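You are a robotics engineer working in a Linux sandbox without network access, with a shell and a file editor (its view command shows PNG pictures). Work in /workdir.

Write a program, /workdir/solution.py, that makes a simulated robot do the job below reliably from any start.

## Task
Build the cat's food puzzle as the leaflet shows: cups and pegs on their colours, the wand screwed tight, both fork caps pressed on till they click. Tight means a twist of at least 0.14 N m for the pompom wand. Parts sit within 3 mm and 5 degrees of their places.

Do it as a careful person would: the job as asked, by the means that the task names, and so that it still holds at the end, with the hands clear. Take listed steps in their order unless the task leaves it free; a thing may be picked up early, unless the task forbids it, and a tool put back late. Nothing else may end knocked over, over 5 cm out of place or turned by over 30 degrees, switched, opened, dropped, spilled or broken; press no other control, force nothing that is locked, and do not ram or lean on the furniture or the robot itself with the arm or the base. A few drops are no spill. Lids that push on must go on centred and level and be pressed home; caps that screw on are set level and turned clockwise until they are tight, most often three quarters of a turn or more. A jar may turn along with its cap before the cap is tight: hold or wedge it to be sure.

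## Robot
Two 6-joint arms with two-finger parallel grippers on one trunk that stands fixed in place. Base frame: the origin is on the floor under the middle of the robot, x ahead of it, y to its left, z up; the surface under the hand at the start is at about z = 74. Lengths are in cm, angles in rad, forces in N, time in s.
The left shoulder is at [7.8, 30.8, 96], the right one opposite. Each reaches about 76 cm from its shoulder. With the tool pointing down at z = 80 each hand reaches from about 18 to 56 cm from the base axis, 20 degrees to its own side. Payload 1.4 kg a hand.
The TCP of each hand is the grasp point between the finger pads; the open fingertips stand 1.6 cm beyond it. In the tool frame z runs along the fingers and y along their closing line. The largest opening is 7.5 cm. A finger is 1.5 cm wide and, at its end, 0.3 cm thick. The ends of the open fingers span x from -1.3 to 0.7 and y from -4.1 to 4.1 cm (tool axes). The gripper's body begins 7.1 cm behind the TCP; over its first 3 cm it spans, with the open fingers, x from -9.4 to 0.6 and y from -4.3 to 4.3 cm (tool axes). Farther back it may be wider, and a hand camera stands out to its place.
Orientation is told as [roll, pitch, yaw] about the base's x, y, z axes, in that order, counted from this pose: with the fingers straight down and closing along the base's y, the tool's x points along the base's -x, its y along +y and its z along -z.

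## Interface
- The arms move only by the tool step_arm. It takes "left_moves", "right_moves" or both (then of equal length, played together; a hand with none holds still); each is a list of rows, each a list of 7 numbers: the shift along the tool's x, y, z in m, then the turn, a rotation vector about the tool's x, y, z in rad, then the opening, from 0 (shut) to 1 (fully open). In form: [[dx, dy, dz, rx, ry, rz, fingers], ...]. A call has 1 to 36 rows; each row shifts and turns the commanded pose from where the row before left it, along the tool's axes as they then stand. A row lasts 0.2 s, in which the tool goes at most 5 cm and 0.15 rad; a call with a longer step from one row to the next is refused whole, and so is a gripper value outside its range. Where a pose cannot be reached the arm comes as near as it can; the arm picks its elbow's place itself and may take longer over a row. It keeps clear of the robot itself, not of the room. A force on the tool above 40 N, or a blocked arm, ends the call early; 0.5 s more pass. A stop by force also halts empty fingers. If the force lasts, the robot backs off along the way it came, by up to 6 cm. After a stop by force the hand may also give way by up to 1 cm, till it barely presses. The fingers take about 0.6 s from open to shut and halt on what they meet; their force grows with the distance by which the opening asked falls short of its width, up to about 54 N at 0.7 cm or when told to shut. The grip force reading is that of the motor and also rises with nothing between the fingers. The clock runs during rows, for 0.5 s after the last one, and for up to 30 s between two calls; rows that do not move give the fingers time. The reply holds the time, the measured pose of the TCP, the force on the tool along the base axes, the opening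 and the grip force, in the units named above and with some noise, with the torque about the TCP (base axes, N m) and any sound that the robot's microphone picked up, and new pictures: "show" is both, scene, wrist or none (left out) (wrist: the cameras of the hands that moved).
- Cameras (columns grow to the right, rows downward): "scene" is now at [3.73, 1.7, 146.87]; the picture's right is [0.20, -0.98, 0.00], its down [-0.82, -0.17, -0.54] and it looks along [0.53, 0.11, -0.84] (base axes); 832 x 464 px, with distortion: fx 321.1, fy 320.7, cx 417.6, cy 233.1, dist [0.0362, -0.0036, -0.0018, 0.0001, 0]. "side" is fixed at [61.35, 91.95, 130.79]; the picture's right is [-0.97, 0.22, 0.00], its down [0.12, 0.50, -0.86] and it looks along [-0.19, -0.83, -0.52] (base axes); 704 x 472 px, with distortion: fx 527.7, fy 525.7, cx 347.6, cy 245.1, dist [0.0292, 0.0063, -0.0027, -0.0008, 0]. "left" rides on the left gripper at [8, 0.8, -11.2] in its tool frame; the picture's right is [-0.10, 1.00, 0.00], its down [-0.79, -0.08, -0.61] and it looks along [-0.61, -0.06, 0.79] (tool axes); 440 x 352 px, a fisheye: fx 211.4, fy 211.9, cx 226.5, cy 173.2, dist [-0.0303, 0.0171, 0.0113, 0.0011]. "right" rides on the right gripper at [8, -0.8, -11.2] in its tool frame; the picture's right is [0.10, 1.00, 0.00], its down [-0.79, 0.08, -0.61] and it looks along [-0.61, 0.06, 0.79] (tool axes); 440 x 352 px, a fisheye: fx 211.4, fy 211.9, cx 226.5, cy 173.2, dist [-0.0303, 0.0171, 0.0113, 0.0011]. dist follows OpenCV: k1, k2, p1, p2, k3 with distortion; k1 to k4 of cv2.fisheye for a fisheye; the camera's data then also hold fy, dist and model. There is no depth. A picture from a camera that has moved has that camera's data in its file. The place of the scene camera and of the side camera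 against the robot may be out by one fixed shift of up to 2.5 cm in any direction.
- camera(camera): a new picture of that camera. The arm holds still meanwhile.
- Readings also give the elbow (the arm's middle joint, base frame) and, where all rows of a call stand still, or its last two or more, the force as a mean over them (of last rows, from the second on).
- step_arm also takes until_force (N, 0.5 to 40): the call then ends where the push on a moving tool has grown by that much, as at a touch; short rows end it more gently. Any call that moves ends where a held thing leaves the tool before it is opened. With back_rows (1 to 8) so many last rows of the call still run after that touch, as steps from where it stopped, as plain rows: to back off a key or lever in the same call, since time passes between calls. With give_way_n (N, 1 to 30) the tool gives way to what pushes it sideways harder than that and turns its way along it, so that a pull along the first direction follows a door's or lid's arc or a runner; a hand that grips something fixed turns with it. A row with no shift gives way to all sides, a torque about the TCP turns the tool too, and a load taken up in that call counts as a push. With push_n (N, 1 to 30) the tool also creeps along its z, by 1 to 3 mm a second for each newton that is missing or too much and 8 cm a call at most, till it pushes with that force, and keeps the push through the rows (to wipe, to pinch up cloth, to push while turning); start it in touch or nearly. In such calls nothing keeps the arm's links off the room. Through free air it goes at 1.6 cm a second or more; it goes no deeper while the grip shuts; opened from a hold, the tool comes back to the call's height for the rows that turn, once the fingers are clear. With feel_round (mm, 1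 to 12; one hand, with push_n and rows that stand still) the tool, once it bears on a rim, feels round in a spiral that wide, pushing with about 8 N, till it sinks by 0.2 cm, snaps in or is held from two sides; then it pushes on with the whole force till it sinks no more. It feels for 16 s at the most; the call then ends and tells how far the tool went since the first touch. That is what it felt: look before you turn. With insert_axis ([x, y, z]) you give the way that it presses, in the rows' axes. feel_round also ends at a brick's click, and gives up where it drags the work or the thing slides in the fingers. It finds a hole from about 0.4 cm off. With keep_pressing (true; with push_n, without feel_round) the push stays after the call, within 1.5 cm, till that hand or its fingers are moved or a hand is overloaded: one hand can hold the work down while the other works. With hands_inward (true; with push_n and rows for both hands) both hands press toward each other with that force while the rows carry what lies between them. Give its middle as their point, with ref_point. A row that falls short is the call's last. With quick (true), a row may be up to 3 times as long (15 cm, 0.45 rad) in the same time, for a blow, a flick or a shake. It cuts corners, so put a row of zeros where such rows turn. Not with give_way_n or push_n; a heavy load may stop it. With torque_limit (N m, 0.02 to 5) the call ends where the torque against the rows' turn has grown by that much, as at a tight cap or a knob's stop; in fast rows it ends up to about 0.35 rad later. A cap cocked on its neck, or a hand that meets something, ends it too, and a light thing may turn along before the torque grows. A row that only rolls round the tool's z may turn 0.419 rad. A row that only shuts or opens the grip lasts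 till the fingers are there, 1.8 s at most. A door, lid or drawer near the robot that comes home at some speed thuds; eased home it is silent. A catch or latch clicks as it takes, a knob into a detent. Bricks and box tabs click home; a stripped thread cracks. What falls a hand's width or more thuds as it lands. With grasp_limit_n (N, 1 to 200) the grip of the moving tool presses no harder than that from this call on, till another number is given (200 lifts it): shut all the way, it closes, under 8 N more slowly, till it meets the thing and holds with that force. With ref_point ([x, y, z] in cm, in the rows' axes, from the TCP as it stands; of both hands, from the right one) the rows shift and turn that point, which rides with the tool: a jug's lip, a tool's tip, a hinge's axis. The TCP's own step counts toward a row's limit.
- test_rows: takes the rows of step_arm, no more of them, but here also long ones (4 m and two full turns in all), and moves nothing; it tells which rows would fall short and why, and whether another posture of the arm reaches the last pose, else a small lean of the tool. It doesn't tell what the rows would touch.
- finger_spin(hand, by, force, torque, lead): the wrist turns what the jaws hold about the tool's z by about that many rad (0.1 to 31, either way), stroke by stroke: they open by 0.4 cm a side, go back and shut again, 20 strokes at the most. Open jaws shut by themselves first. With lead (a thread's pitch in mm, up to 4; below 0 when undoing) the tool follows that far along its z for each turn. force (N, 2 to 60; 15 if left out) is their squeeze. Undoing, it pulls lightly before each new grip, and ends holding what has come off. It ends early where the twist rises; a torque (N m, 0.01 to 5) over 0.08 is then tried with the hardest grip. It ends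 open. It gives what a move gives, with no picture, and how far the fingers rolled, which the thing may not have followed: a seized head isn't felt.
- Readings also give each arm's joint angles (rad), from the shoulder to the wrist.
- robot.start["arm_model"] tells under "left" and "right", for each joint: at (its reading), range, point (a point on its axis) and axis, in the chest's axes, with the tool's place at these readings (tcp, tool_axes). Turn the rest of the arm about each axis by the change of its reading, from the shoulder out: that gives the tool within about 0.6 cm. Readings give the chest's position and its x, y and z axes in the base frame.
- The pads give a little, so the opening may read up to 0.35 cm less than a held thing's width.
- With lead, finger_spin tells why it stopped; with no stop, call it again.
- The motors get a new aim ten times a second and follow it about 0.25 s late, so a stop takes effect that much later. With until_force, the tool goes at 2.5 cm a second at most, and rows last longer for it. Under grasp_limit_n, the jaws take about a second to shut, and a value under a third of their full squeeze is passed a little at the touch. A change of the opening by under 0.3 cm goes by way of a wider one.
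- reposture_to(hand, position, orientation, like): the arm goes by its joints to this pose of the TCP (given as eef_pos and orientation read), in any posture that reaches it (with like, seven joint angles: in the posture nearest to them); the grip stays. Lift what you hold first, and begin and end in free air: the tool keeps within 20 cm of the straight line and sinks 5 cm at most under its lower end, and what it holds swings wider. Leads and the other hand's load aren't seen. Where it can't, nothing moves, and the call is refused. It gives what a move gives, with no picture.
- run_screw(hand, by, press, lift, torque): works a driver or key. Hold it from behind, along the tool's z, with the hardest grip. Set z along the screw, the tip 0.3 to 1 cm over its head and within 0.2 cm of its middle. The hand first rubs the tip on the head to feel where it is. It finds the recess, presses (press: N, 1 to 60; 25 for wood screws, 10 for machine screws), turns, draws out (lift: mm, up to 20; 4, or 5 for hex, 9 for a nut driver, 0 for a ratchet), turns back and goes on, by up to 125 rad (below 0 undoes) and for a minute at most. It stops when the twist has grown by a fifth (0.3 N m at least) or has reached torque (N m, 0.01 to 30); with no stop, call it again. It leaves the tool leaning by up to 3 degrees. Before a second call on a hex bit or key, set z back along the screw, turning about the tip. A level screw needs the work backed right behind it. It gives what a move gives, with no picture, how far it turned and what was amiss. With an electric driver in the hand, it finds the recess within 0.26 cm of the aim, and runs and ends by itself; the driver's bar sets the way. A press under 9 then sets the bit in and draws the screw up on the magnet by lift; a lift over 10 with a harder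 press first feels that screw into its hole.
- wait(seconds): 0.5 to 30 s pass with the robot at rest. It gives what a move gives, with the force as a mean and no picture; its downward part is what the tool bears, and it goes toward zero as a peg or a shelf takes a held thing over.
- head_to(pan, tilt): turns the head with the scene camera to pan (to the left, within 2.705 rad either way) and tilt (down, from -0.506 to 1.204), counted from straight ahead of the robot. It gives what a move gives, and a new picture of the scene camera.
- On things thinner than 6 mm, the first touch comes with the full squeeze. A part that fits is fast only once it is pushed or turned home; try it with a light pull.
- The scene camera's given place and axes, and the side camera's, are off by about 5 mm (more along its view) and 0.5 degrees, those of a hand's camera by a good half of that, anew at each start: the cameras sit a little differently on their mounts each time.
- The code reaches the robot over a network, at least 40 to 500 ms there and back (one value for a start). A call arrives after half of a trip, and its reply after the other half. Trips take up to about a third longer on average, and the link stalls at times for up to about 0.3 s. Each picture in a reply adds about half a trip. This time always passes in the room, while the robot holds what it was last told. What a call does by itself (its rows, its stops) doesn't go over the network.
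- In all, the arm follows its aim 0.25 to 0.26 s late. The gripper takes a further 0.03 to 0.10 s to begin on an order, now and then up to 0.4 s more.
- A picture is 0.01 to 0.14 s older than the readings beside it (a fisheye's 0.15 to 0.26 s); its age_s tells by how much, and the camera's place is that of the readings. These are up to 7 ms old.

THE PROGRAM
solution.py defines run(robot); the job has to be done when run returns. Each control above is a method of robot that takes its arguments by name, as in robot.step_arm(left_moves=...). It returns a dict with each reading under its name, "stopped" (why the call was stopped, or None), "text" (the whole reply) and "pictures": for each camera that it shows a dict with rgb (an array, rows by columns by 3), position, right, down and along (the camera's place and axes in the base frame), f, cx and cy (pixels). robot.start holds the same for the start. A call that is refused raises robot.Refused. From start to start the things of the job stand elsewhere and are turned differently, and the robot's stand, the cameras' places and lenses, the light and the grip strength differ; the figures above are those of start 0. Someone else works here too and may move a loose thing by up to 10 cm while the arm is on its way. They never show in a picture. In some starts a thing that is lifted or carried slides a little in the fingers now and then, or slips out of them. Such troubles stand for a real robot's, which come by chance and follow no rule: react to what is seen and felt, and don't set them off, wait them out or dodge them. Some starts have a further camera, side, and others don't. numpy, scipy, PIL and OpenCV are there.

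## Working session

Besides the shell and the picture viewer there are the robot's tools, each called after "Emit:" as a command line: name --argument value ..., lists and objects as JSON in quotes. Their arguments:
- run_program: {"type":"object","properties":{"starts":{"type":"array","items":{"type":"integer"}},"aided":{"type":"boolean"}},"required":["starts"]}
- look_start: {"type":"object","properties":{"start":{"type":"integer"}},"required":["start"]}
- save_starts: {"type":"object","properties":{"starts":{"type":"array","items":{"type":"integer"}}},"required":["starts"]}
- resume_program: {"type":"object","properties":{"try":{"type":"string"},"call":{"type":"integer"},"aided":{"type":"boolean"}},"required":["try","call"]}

Start 0 reads:
time_s: 0.0
left_eef_pos: [28.69, 42.21, 96.21]
left_orientation: [0.009, -0.002, 0.003]
left_force: [-0.8, -0.3, -0.7]
left_wrist_torque: [-0.02, -0.02, 0.02]
left_grip_width: 7.49
left_finger_force: 0.1
left_joint angles: [-0.421, 0.094, 0.0, 1.798, 1.244, 1.578, -0.417]
left_elbow: [10.17, 31.68, 122.38]
right_eef_pos: [22.72, -49.55, 100.74]
right_orientation: [-0.01, 0.0, -0.003]
right_force: [-0.1, -0.1, 0.3]
right_wrist_torque: [0.02, 0.01, 0.02]
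right_grip_width: 7.5
right_finger_force: 0.0
right_joint angles: [-0.742, 0.058, 0.0, 1.658, 1.419, 1.58, -0.738]
right_elbow: [8.6, -32.49, 122.22]
chest position: [0.0, 0.01, 96.0]
chest axes: [[1.0, -0.0002, 0.0], [0.0002, 1.0, 0.0], [0.0, 0.0, 1.0]]
head pan, tilt: [0.201, 1.0]
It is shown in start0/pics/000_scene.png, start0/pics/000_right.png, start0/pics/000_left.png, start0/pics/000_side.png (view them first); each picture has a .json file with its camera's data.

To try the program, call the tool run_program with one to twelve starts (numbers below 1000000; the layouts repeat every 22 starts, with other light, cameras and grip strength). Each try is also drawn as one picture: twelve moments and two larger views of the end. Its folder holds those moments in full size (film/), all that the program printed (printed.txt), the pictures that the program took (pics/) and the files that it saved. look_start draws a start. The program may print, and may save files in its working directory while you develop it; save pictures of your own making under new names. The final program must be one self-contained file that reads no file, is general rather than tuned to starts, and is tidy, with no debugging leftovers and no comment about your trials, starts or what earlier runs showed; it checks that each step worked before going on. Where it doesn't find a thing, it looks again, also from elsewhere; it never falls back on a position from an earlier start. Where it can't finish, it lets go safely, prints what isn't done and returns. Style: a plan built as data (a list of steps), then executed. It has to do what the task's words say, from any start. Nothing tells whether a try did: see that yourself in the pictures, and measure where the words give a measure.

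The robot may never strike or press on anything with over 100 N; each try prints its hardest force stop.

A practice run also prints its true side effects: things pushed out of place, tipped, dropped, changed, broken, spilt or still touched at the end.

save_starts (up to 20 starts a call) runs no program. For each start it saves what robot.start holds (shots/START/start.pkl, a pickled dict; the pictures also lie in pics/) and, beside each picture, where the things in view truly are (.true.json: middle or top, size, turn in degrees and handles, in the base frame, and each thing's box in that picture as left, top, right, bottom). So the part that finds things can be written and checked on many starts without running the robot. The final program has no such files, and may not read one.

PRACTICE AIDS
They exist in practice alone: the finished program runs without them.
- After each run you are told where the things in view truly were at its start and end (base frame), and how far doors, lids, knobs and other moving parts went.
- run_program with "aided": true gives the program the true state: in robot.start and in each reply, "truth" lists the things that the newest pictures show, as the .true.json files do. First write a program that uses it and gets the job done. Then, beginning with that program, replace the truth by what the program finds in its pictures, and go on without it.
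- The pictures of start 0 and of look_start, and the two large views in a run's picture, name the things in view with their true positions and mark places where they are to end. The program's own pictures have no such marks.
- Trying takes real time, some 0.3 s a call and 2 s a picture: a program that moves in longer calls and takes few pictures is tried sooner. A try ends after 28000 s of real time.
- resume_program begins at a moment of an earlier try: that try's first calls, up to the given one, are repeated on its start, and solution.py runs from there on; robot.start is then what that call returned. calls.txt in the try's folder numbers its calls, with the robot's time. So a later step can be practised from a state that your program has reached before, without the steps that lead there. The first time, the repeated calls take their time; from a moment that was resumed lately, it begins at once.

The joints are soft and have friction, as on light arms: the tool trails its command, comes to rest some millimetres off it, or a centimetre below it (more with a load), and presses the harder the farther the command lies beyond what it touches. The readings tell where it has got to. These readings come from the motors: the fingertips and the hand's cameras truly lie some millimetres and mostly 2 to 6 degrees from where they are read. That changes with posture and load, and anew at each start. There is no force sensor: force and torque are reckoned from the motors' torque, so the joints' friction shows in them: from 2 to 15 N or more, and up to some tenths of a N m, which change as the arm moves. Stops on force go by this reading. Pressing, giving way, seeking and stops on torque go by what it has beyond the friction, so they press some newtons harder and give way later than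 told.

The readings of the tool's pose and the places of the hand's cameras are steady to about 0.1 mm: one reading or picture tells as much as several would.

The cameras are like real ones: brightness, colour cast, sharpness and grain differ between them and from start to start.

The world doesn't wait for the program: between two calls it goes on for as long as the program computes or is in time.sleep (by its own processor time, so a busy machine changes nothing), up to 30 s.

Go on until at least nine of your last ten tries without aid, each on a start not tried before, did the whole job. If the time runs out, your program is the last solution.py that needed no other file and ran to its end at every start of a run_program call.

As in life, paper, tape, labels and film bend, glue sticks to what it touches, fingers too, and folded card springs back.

```bash
cd /workdir; ls -laR . | head -50; cat start0/pics/*.json
```

```text
.:
total 16
drwxr-xr-x  4 agent agent 4096 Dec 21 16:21 .
drwxr-xr-x 22 root  root  4096 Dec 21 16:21 ..
drwxr-xr-x  2 agent agent 4096 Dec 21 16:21 pics
drwxr-xr-x  3 agent agent 4096 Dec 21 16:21 start0

./pics:
total 8
drwxr-xr-x 2 agent agent 4096 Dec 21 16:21 .
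drwxr-xr-x 4 agent agent 4096 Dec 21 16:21 ..

./start0:
total 12
drwxr-xr-x 3 agent agent 4096 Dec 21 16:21 .
drwxr-xr-x 4 agent agent 4096 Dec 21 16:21 ..
drwxr-xr-x 2 agent agent 4096 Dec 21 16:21 pics

./start0/pics:
total 1348
drwxr-xr-x 2 agent agent   4096 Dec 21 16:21 .
drwxr-xr-x 3 agent agent   4096 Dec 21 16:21 ..
-rw-r--r-- 1 agent agent    273 Jan  1  1970 000_left.json
-rw-r--r-- 1 agent agent 211142 Jan  1  1970 000_left.png
-rw-r--r-- 1 agent agent    273 Jan  1  1970 000_right.json
-rw-r--r-- 1 agent agent 199011 Jan  1  1970 000_right.png
-rw-r--r-- 1 agent agent    269 Jan  1  1970 000_scene.json
-rw-r--r-- 1 agent agent 495505 Jan  1  1970 000_scene.png
-rw-r--r-- 1 agent agent    274 Jan  1  1970 000_side.json
-rw-r--r-- 1 agent agent 443535 Jan  1  1970 000_side.png
{"position": [20.77, 42.78, 107.35], "right": [0.0916, 0.9957, 0.0082], "down": [0.7871, -0.0776, 0.6119], "along": [0.6099, -0.0496, -0.7909], "f": 211.4, "cx": 226.5, "cy": 173.2, "fy": 211.9, "dist": [-0.0303, 0.0171, 0.0113, 0.0011], "model": "fisheye", "age_s": 0.186}{"position": [14.75, -50.15, 111.86], "right": [-0.0961, 0.9953, -0.0118], "down": [0.788, 0.0833, 0.6101], "along": [0.6081, 0.0494, -0.7924], "f": 211.4, "cx": 226.5, "cy": 173.2, "fy": 211.9, "dist": [-0.0303, 0.0171, 0.0113, 0.0011], "model": "fisheye", "age_s": 0.188}{"position": [3.73, 1.7, 146.87], "right": [0.1992, -0.98, 0.0], "down": [-0.825, -0.1677, -0.5397], "along": [0.5289, 0.1075, -0.8419], "f": 321.1, "cx": 417.6, "cy": 233.1, "fy": 320.7, "dist": [0.0362, -0.0036, -0.0018, 0.0001, 0], "model": "radial", "age_s": 0.024}{"position": [61.35, 91.95, 130.79], "right": [-0.9745, 0.2244, 0.0], "down": [0.1161, 0.5043, -0.8557], "along": [-0.192, -0.8339, -0.5175], "f": 527.7, "cx": 347.6, "cy": 245.1, "fy": 525.7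, "dist": [0.0292, 0.0063, -0.0027, -0.0008, 0], "model": "radial", "age_s": 0.109}
```

View /workdir/start0/pics/000_scene.png

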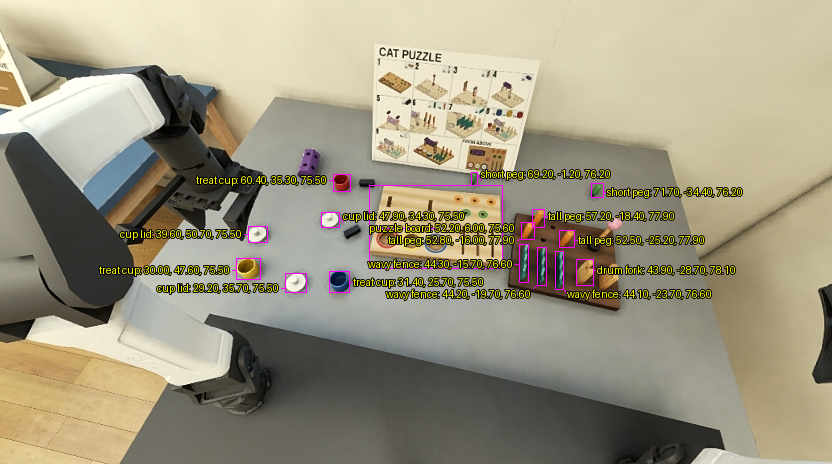

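View /workdir/start0/pics/000_right.png

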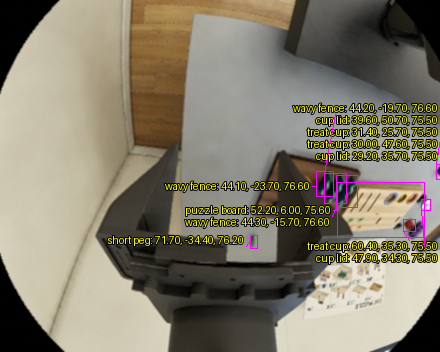

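View /workdir/start0/pics/000_left.png

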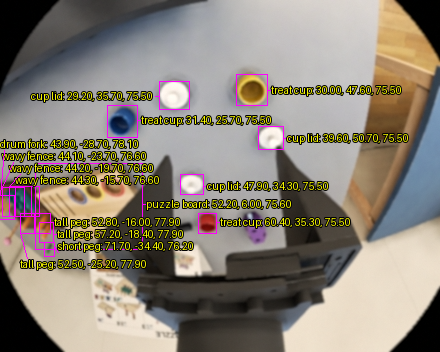

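View /workdir/start0/pics/000_side.png

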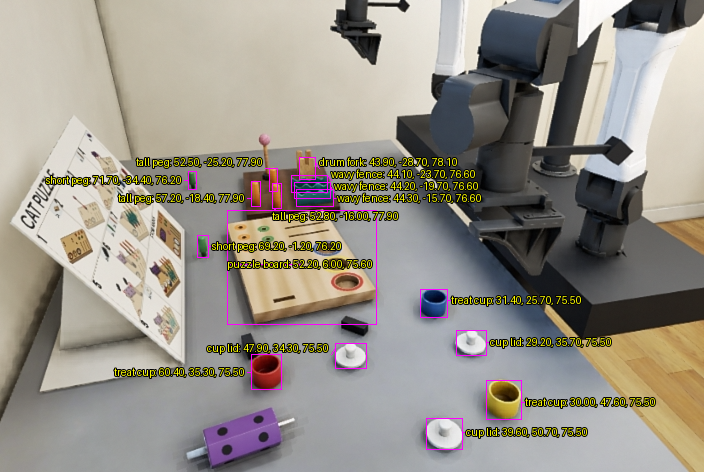

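Emit:
save_starts --starts '[0,1,2,3,4,5,6,7,8,9,10,11,12,13,14,15,16,17,18,19]'

```text
shots/0: start.pkl, pics/000_scene.true.json, pics/000_right.true.json, pics/000_left.true.json, pics/000_side.true.json
shots/1: start.pkl, pics/000_scene.true.json, pics/000_right.true.json, pics/000_left.true.json, pics/000_side.true.json
shots/2: start.pkl, pics/000_scene.true.json, pics/000_right.true.json, pics/000_left.true.json, pics/000_side.true.json
shots/3: start.pkl, pics/000_scene.true.json, pics/000_right.true.json, pics/000_left.true.json, pics/000_side.true.json
shots/4: start.pkl, pics/000_scene.true.json, pics/000_right.true.json, pics/000_left.true.json, pics/000_side.true.json
shots/5: start.pkl, pics/000_scene.true.json, pics/000_right.true.json, pics/000_left.true.json, pics/000_side.true.json
shots/6: start.pkl, pics/000_scene.true.json, pics/000_right.true.json, pics/000_left.true.json, pics/000_side.true.json
shots/7: start.pkl, pics/000_scene.true.json, pics/000_right.true.json, pics/000_left.true.json, pics/000_side.true.json
shots/8: start.pkl, pics/000_scene.true.json, pics/000_right.true.json, pics/000_left.true.json, pics/000_side.true.json
shots/9: start.pkl, pics/000_scene.true.json, pics/000_right.true.json, pics/000_left.true.json, pics/000_side.true.json
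shots/10: start.pkl, pics/000_scene.true.json, pics/000_right.true.json, pics/000_left.true.json, pics/000_side.true.json
shots/11: start.pkl, pics/000_scene.true.json, pics/000_right.true.json, pics/000_left.true.json, pics/000_side.true.json
shots/12: start.pkl, pics/000_scene.true.json, pics/000_right.true.json, pics/000_left.true.json, pics/000_side.true.json
shots/13: start.pkl, pics/000_scene.true.json, pics/000_right.true.json, pics/000_left.true.json, pics/000_side.true.json
shots/14: start.pkl, pics/000_scene.true.json, pics/000_right.true.json, pics/000_left.true.json, pics/000_side.true.json
shots/15: start.pkl, pics/000_scene.true.json, pics/000_right.true.json, pics/000_left.true.json, pics/000_side.true.json
shots/16: start.pkl, pics/000_scene.true.json, pics/000_right.true.json, pics/000_left.true.json, pics/000_side.true.json
shots/17: start.pkl, pics/000_scene.true.json, pics/000_right.true.json, pics/000_left.true.json, pics/000_side.true.json
shots/18: start.pkl, pics/000_scene.true.json, pics/000_right.true.json, pics/000_left.true.json, pics/000_side.true.json
shots/19: start.pkl, pics/000_scene.true.json, pics/000_right.true.json, pics/000_left.true.json, pics/000_side.true.json
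```

```bash
cd /workdir; nproc; free -g; python3 -c "import cv2, scipy, numpy, sys; print(cv2.__version__, scipy.__version__, numpy.__version__, sys.version)"; pip list 2>/dev/null
```

```text
2
               total        used        free      shared  buff/cache   available
Mem:               3           0           3           0           0           3
Swap:              0           0           0
4.12.0 1.16.1 2.3.5 3.13.15 (main, Aug  5 2026, 12:25:43) [GCC 15.3.0]
```

```bash
cd /workdir; ls shots/0 shots/0/pics; cat shots/0/pics/000_scene.true.json; echo; cat shots/0/pics/000_side.true.json; echo; python3 -c "
import pickle
d=pickle.load(open('shots/0/start.pkl','rb'))
for k,v in d.items():
    if k=='pictures':
        for c,p in v.items(): print(c,{a:(b if a!='rgb' else b.shape) for a,b in p.items()})
    else: print(k,v)
"; which gcc g++ cc; python3 -c "import pkgutil; print([m.name for m in pkgutil.iter_modules() if 'site-packages' in str(m.module_finder)])"
```

```text
shots/0:
pics
start.pkl

shots/0/pics:
000_left.json
000_left.png
000_left.true.json
000_right.json
000_right.png
000_right.true.json
000_scene.json
000_scene.png
000_scene.true.json
000_side.json
000_side.png
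000_side.true.json
{"time_s": 0.0, "things": [{"name": "puzzle board", "centre": [52.2, 6.0, 75.6], "size": [32.0, 21.0, 3.3], "yaw": -84.0, "tilt": 0, "foot_top_z": [74.0, 77.3], "box": [369, 185, 502, 268]}, {"name": "treat cup", "centre": [60.4, 35.3, 75.5], "size": [4.2, 4.2, 3.0], "yaw": 18.0, "tilt": 0, "foot_top_z": [74.0, 77.0], "box": [333, 174, 350, 191]}, {"name": "cup lid", "centre": [29.2, 35.7, 75.5], "size": [4.5, 4.5, 3.0], "yaw": 24.0, "tilt": 0, "foot_top_z": [74.0, 77.0], "box": [285, 273, 306, 292]}, {"name": "treat cup", "centre": [30.0, 47.6, 75.5], "size": [4.2, 4.2, 3.0], "yaw": -138.0, "tilt": 0, "foot_top_z": [74.0, 77.0], "box": [236, 258, 260, 279]}, {"name": "cup lid", "centre": [47.9, 34.3, 75.5], "size": [4.5, 4.5, 3.0], "yaw": -9.0, "tilt": 0, "foot_top_z": [74.0, 77.0], "box": [321, 212, 339, 227]}, {"name": "treat cup", "centre": [31.4, 25.7, 75.5], "size": [4.2, 4.2, 3.0], "yaw": -149.0, "tilt": 0, "foot_top_z": [74.0, 77.0], "box": [329, 271, 349, 292]}, {"name": "cup lid", "centre": [39.6, 50.7, 75.5], "size": [4.5, 4.5, 3.0], "yaw": 81.0, "tilt": 0, "foot_top_z": [74.0, 77.0], "box": [248, 226, 267, 242]}, {"name": "wavy fence", "centre": [44.3, -15.7, 76.6], "size": [0.6, 8.4, 4.4], "yaw": -92.0, "tilt": 0, "foot_top_z": [74.4, 78.8], "box": [519, 244, 528, 282]}, {"name": "wavy fence", "centre": [44.2, -19.7, 76.6], "size": [0.6, 8.4, 4.4], "yaw": -92.0, "tilt": 0, "foot_top_z": [74.4, 78.8], "box": [537, 247, 546, 285]}, {"name": "wavy fence", "centre": [44.1, -23.7, 76.6], "size": [0.6, 8.4, 4.4], "yaw": -92.0, "tilt": 0, "foot_top_z": [74.4, 78.8], "box": [555, 251, 563, 289]}, {"name": "tall peg", "centre": [57.2, -18.4, 77.9], "size": [1.6, 1.6, 6.8], "yaw": -92.0, "tilt": 0, "foot_top_z": [74.5, 81.3], "box": [532, 209, 544,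 227]}, {"name": "tall peg", "centre": [52.8, -16.0, 77.9], "size": [1.6, 1.6, 6.8], "yaw": -92.0, "tilt": 0, "foot_top_z": [74.5, 81.3], "box": [521, 222, 534, 239]}, {"name": "tall peg", "centre": [52.5, -25.2, 77.9], "size": [1.6, 1.6, 6.8], "yaw": -92.0, "tilt": 0, "foot_top_z": [74.5, 81.3], "box": [559, 230, 574, 247]}, {"name": "short peg", "centre": [69.2, -1.2, 76.2], "size": [1.6, 1.6, 4.5], "yaw": -7.0, "tilt": 0, "foot_top_z": [74.0, 78.5], "box": [471, 172, 477, 185]}, {"name": "short peg", "centre": [71.7, -34.4, 76.2], "size": [1.6, 1.6, 4.5], "yaw": 29.0, "tilt": 0, "foot_top_z": [74.0, 78.5], "box": [591, 183, 603, 197]}, {"name": "drum fork", "centre": [43.9, -28.7, 78.1], "size": [1.0, 3.6, 7.4], "yaw": -92.0, "tilt": 0, "foot_top_z": [74.4, 81.8], "box": [576, 259, 593, 285]}]}
{"time_s": 0.0, "things": [{"name": "puzzle board", "centre": [52.2, 6.0, 75.6], "size": [32.0, 21.0, 3.3], "yaw": -84.0, "tilt": 0, "foot_top_z": [74.0, 77.3], "box": [227, 210, 376, 324]}, {"name": "treat cup", "centre": [60.4, 35.3, 75.5], "size": [4.2, 4.2, 3.0], "yaw": 18.0, "tilt": 0, "foot_top_z": [74.0, 77.0], "box": [251, 354, 281, 389]}, {"name": "cup lid", "centre": [29.2, 35.7, 75.5], "size": [4.5, 4.5, 3.0], "yaw": 24.0, "tilt": 0, "foot_top_z": [74.0, 77.0], "box": [456, 330, 486, 355]}, {"name": "treat cup", "centre": [30.0, 47.6, 75.5], "size": [4.2, 4.2, 3.0], "yaw": -138.0, "tilt": 0, "foot_top_z": [74.0, 77.0], "box": [486, 380, 521, 419]}, {"name": "cup lid", "centre": [47.9, 34.3, 75.5], "size": [4.5, 4.5, 3.0], "yaw": -9.0, "tilt": 0, "foot_top_z": [74.0, 77.0], "box": [335, 343, 366, 368]}, {"name": "treat cup", "centre": [31.4, 25.7, 75.5], "size": [4.2, 4.2, 3.0], "yaw": -149.0, "tilt": 0, "foot_top_z": [74.0, 77.0], "box": [420, 289, 447, 317]}, {"name":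 "cup lid", "centre": [39.6, 50.7, 75.5], "size": [4.5, 4.5, 3.0], "yaw": 81.0, "tilt": 0, "foot_top_z": [74.0, 77.0], "box": [426, 418, 462, 449]}, {"name": "wavy fence", "centre": [44.3, -15.7, 76.6], "size": [0.6, 8.4, 4.4], "yaw": -92.0, "tilt": 0, "foot_top_z": [74.4, 78.8], "box": [296, 189, 333, 206]}, {"name": "wavy fence", "centre": [44.2, -19.7, 76.6], "size": [0.6, 8.4, 4.4], "yaw": -92.0, "tilt": 0, "foot_top_z": [74.4, 78.8], "box": [294, 182, 330, 198]}, {"name": "wavy fence", "centre": [44.1, -23.7, 76.6], "size": [0.6, 8.4, 4.4], "yaw": -92.0, "tilt": 0, "foot_top_z": [74.4, 78.8], "box": [291, 175, 327, 192]}, {"name": "tall peg", "centre": [57.2, -18.4, 77.9], "size": [1.6, 1.6, 6.8], "yaw": -92.0, "tilt": 0, "foot_top_z": [74.5, 81.3], "box": [251, 181, 260, 206]}, {"name": "tall peg", "centre": [52.8, -16.0, 77.9], "size": [1.6, 1.6, 6.8], "yaw": -92.0, "tilt": 0, "foot_top_z": [74.5, 81.3], "box": [272, 183, 281, 208]}, {"name": "tall peg", "centre": [52.5, -25.2, 77.9], "size": [1.6, 1.6, 6.8], "yaw": -92.0, "tilt": 0, "foot_top_z": [74.5, 81.3], "box": [269, 168, 277, 191]}, {"name": "short peg", "centre": [69.2, -1.2, 76.2], "size": [1.6, 1.6, 4.5], "yaw": -7.0, "tilt": 0, "foot_top_z": [74.0, 78.5], "box": [197, 235, 208, 257]}, {"name": "short peg", "centre": [71.7, -34.4, 76.2], "size": [1.6, 1.6, 4.5], "yaw": 29.0, "tilt": 0, "foot_top_z": [74.0, 78.5], "box": [188, 171, 196, 189]}, {"name": "drum fork", "centre": [43.9, -28.7, 78.1], "size": [1.0, 3.6, 7.4], "yaw": -92.0, "tilt": 0, "foot_top_z": [74.4, 81.8], "box": [299, 157, 315, 179]}]}
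stopped None
text time_s: 0.0
left_eef_pos: [28.69, 42.21, 96.21]
left_orientation: [0.009, -0.002, 0.003]
left_force: [-0.8, -0.3, -0.7]
left_wrist_torque: [-0.02, -0.02, 0.02]
left_grip_width: 7.49
left_finger_force: 0.1
left_joint angles: [-0.421, 0.094, 0.0, 1.798, 1.244, 1.578, -0.417]
left_elbow: [10.17, 31.68, 122.38]
right_eef_pos: [22.72, -49.55, 100.74]
right_orientation: [-0.01, 0.0, -0.003]
right_force: [-0.1, -0.1, 0.3]
right_wrist_torque: [0.02, 0.01, 0.02]
right_grip_width: 7.5
right_finger_force: 0.0
right_joint angles: [-0.742, 0.058, 0.0, 1.658, 1.419, 1.58, -0.738]
right_elbow: [8.6, -32.49, 122.22]
chest position: [0.0, 0.01, 96.0]
chest axes: [[1.0, -0.0002, 0.0], [0.0002, 1.0, 0.0], [0.0, 0.0, 1.0]]
head pan, tilt: [0.201, 1.0]
time_s 0.0
left_eef_pos [28.69, 42.21, 96.21]
left_orientation [0.009, -0.002, 0.003]
left_force [-0.8, -0.3, -0.7]
left_wrist_torque [-0.02, -0.02, 0.02]
left_grip_width 7.49
left_finger_force 0.1
left_joint angles [-0.421, 0.094, 0.0, 1.798, 1.244, 1.578, -0.417]
left_elbow [10.17, 31.68, 122.38]
right_eef_pos [22.72, -49.55, 100.74]
right_orientation [-0.01, 0.0, -0.003]
right_force [-0.1, -0.1, 0.3]
right_wrist_torque [0.02, 0.01, 0.02]
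right_grip_width 7.5
right_finger_force 0.0
right_joint angles [-0.742, 0.058, 0.0, 1.658, 1.419, 1.58, -0.738]
right_elbow [8.6, -32.49, 122.22]
chest position [0.0, 0.01, 96.0]
chest axes [[1.0, -0.0002, 0.0], [0.0002, 1.0, 0.0], [0.0, 0.0, 1.0]]
head pan, tilt [0.201, 1.0]
scene {'position': array([  3.73,   1.7 , 146.87]), 'right': array([ 0.1992, -0.98  ,  0.    ]), 'down': array([-0.825 , -0.1677, -0.5397]), 'along': array([ 0.5289,  0.1075, -0.8419]), 'f': 321.1, 'cx': 417.6, 'cy': 233.1, 'fy': 320.7, 'dist': array([ 0.0362, -0.0036, -0.0018,  0.0001,  0.    ]), 'model': 'radial', 'age_s': 0.024, 'rgb': (464, 832, 3)}
right {'position': array([ 14.75, -50.15, 111.86]), 'right': array([-0.0961,  0.9953, -0.0118]), 'down': array([0.788 , 0.0833, 0.6101]), 'along': array([ 0.6081,  0.0494, -0.7924]), 'f': 211.4, 'cx': 226.5, 'cy': 173.2, 'fy': 211.9, 'dist': array([-0.0303,  0.0171,  0.0113,  0.0011]), 'model': 'fisheye', 'age_s': 0.188, 'rgb': (352, 440, 3)}
left {'position': array([ 20.77,  42.78, 107.35]), 'right': array([0.0916, 0.9957, 0.0082]), 'down': array([ 0.7871, -0.0776,  0.6119]), 'along': array([ 0.6099, -0.0496, -0.7909]), 'f': 211.4, 'cx': 226.5, 'cy': 173.2, 'fy': 211.9, 'dist': array([-0.0303,  0.0171,  0.0113,  0.0011]), 'model': 'fisheye', 'age_s': 0.186, 'rgb': (352, 440, 3)}
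side {'position': array([ 61.35,  91.95, 130.79]), 'right': array([-0.9745,  0.2244,  0.    ]), 'down': array([ 0.1161,  0.5043, -0.8557]), 'along': array([-0.192 , -0.8339, -0.5175]), 'f': 527.7, 'cx': 347.6, 'cy': 245.1, 'fy': 525.7, 'dist': array([ 0.0292,  0.0063, -0.0027, -0.0008,  0.    ]), 'model': 'radial', 'age_s': 0.109, 'rgb': (472, 704, 3)}
arm_model {'left': {'at': [-0.41993, 0.09355, 0.0, 1.79786, 1.24512, 1.5783, -0.41644], 'range': [[-2.58309, 3.01942], [-1.53589, 2.05949], [0.0, 0.0], [0.03491, 3.05433], [-1.53589, 1.53589], [0.03491, 3.10669], [-2.05949, 2.05949]], 'point': [[6.0, 30.0, -4.09], [7.83, 30.81, 0.0], [7.83, 30.81, 0.0], [10.08, 31.82, 26.28], [33.04, 42.07, 24.26], [36.68, 43.69, 16.88], [33.08, 42.12, 13.33]], 'axis': [[0.0, 0.0, -1.0], [-0.4077, 0.9131, 0.0], [0.0, 0.0, 0.0], [-0.4077, 0.9131, 0.0], [-0.4077, 0.9131, 0.0], [0.9131, 0.4076, 0.0051], [-0.0016, -0.0089, 1.0]], 'slides': [False, False, False, False, False, False, False], 'tcp': [28.7, 42.22, 0.22], 'tool_axes': [[-1.0, -0.0035, -0.0016], [-0.0035, 1.0, 0.0089], [0.0016, 0.0089, -1.0]]}, 'right': {'at': [-0.74176, 0.05707, 0.0, 1.65789, 1.4193, 1.57882, -0.73827], 'range': [[-2.58309, 3.01942], [-1.53589, 2.05949], [0.0, 0.0], [0.03491, 3.05433], [-1.53589, 1.53589], [0.03491, 3.10669], [-2.05949, 2.05949]], 'point': [[6.0, -30.0, -4.09], [7.48, -31.35, 0.0], [7.48, -31.35, 0.0], [8.59, -32.37, 26.36], [27.1, -49.33, 28.78], [30.05, -52.04, 21.41], [27.14, -49.41, 17.85]], 'axis': [[0.0, 0.0, 1.0], [0.6757, 0.7372, 0.0], [0.0, 0.0, 0.0], [0.6757, 0.7372, 0.0], [0.6757, 0.7372, 0.0], [-0.7372, 0.6756, -0.0074], [0.0, -0.0109, -0.9999]], 'slides': [False, False, False, False, False, False, False], 'tcp': [22.74, -49.54, 4.75], 'tool_axes': [[-1.0, 0.0037, 0.0], [0.0037, 0.9999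, -0.0109], [0.0, -0.0109, -0.9999]]}}
['OpenGL', 'PIL', 'absl', 'etils', 'fsspec', 'glfw', 'importlib_resources', 'mujoco', 'numpy', 'scipy', 'typing_extensions', 'zipp']which: no gcc in (/usr/local/sbin:/usr/local/bin:/usr/sbin:/usr/bin:/sbin:/bin)
which: no g++ in (/usr/local/sbin:/usr/local/bin:/usr/sbin:/usr/bin:/sbin:/bin)
which: no cc in (/usr/local/sbin:/usr/local/bin:/usr/sbin:/usr/bin:/sbin:/bin)
```

View /workdir/shots/0/pics/000_scene.png

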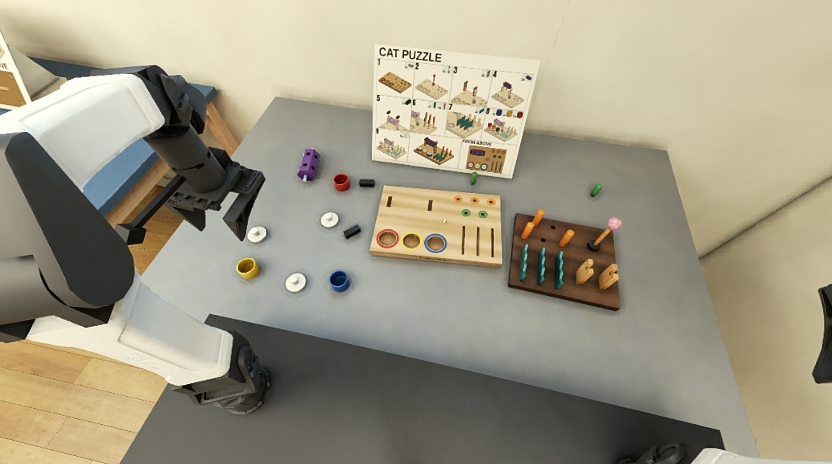

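```bash
cd /workdir; mkdir -p v; python3 -c "
from PIL import Image
im=Image.open('shots/0/pics/000_scene.png').crop((350,30,650,320)).resize((1500,1450),Image.LANCZOS); im.save('v/a.png')
ims=[Image.open(f'shots/{i}/pics/000_scene.png') for i in range(20)]
print([i.size for i in ims])
for k in range(3):
    W=Image.new('RGB',(832*2,464*4))
    for j,i in enumerate(ims[k*8:k*8+8]): W.paste(i,((j%2)*832,(j//2)*464))
    W.save(f'v/m{k}.png')
"
```

```text
[(832, 464), (832, 464), (832, 464), (832, 464), (832, 464), (832, 464), (832, 464), (832, 464), (832, 464), (832, 464), (832, 464), (832, 464), (832, 464), (832, 464), (832, 464), (832, 464), (832, 464), (832, 464), (832, 464), (832, 464)]
```

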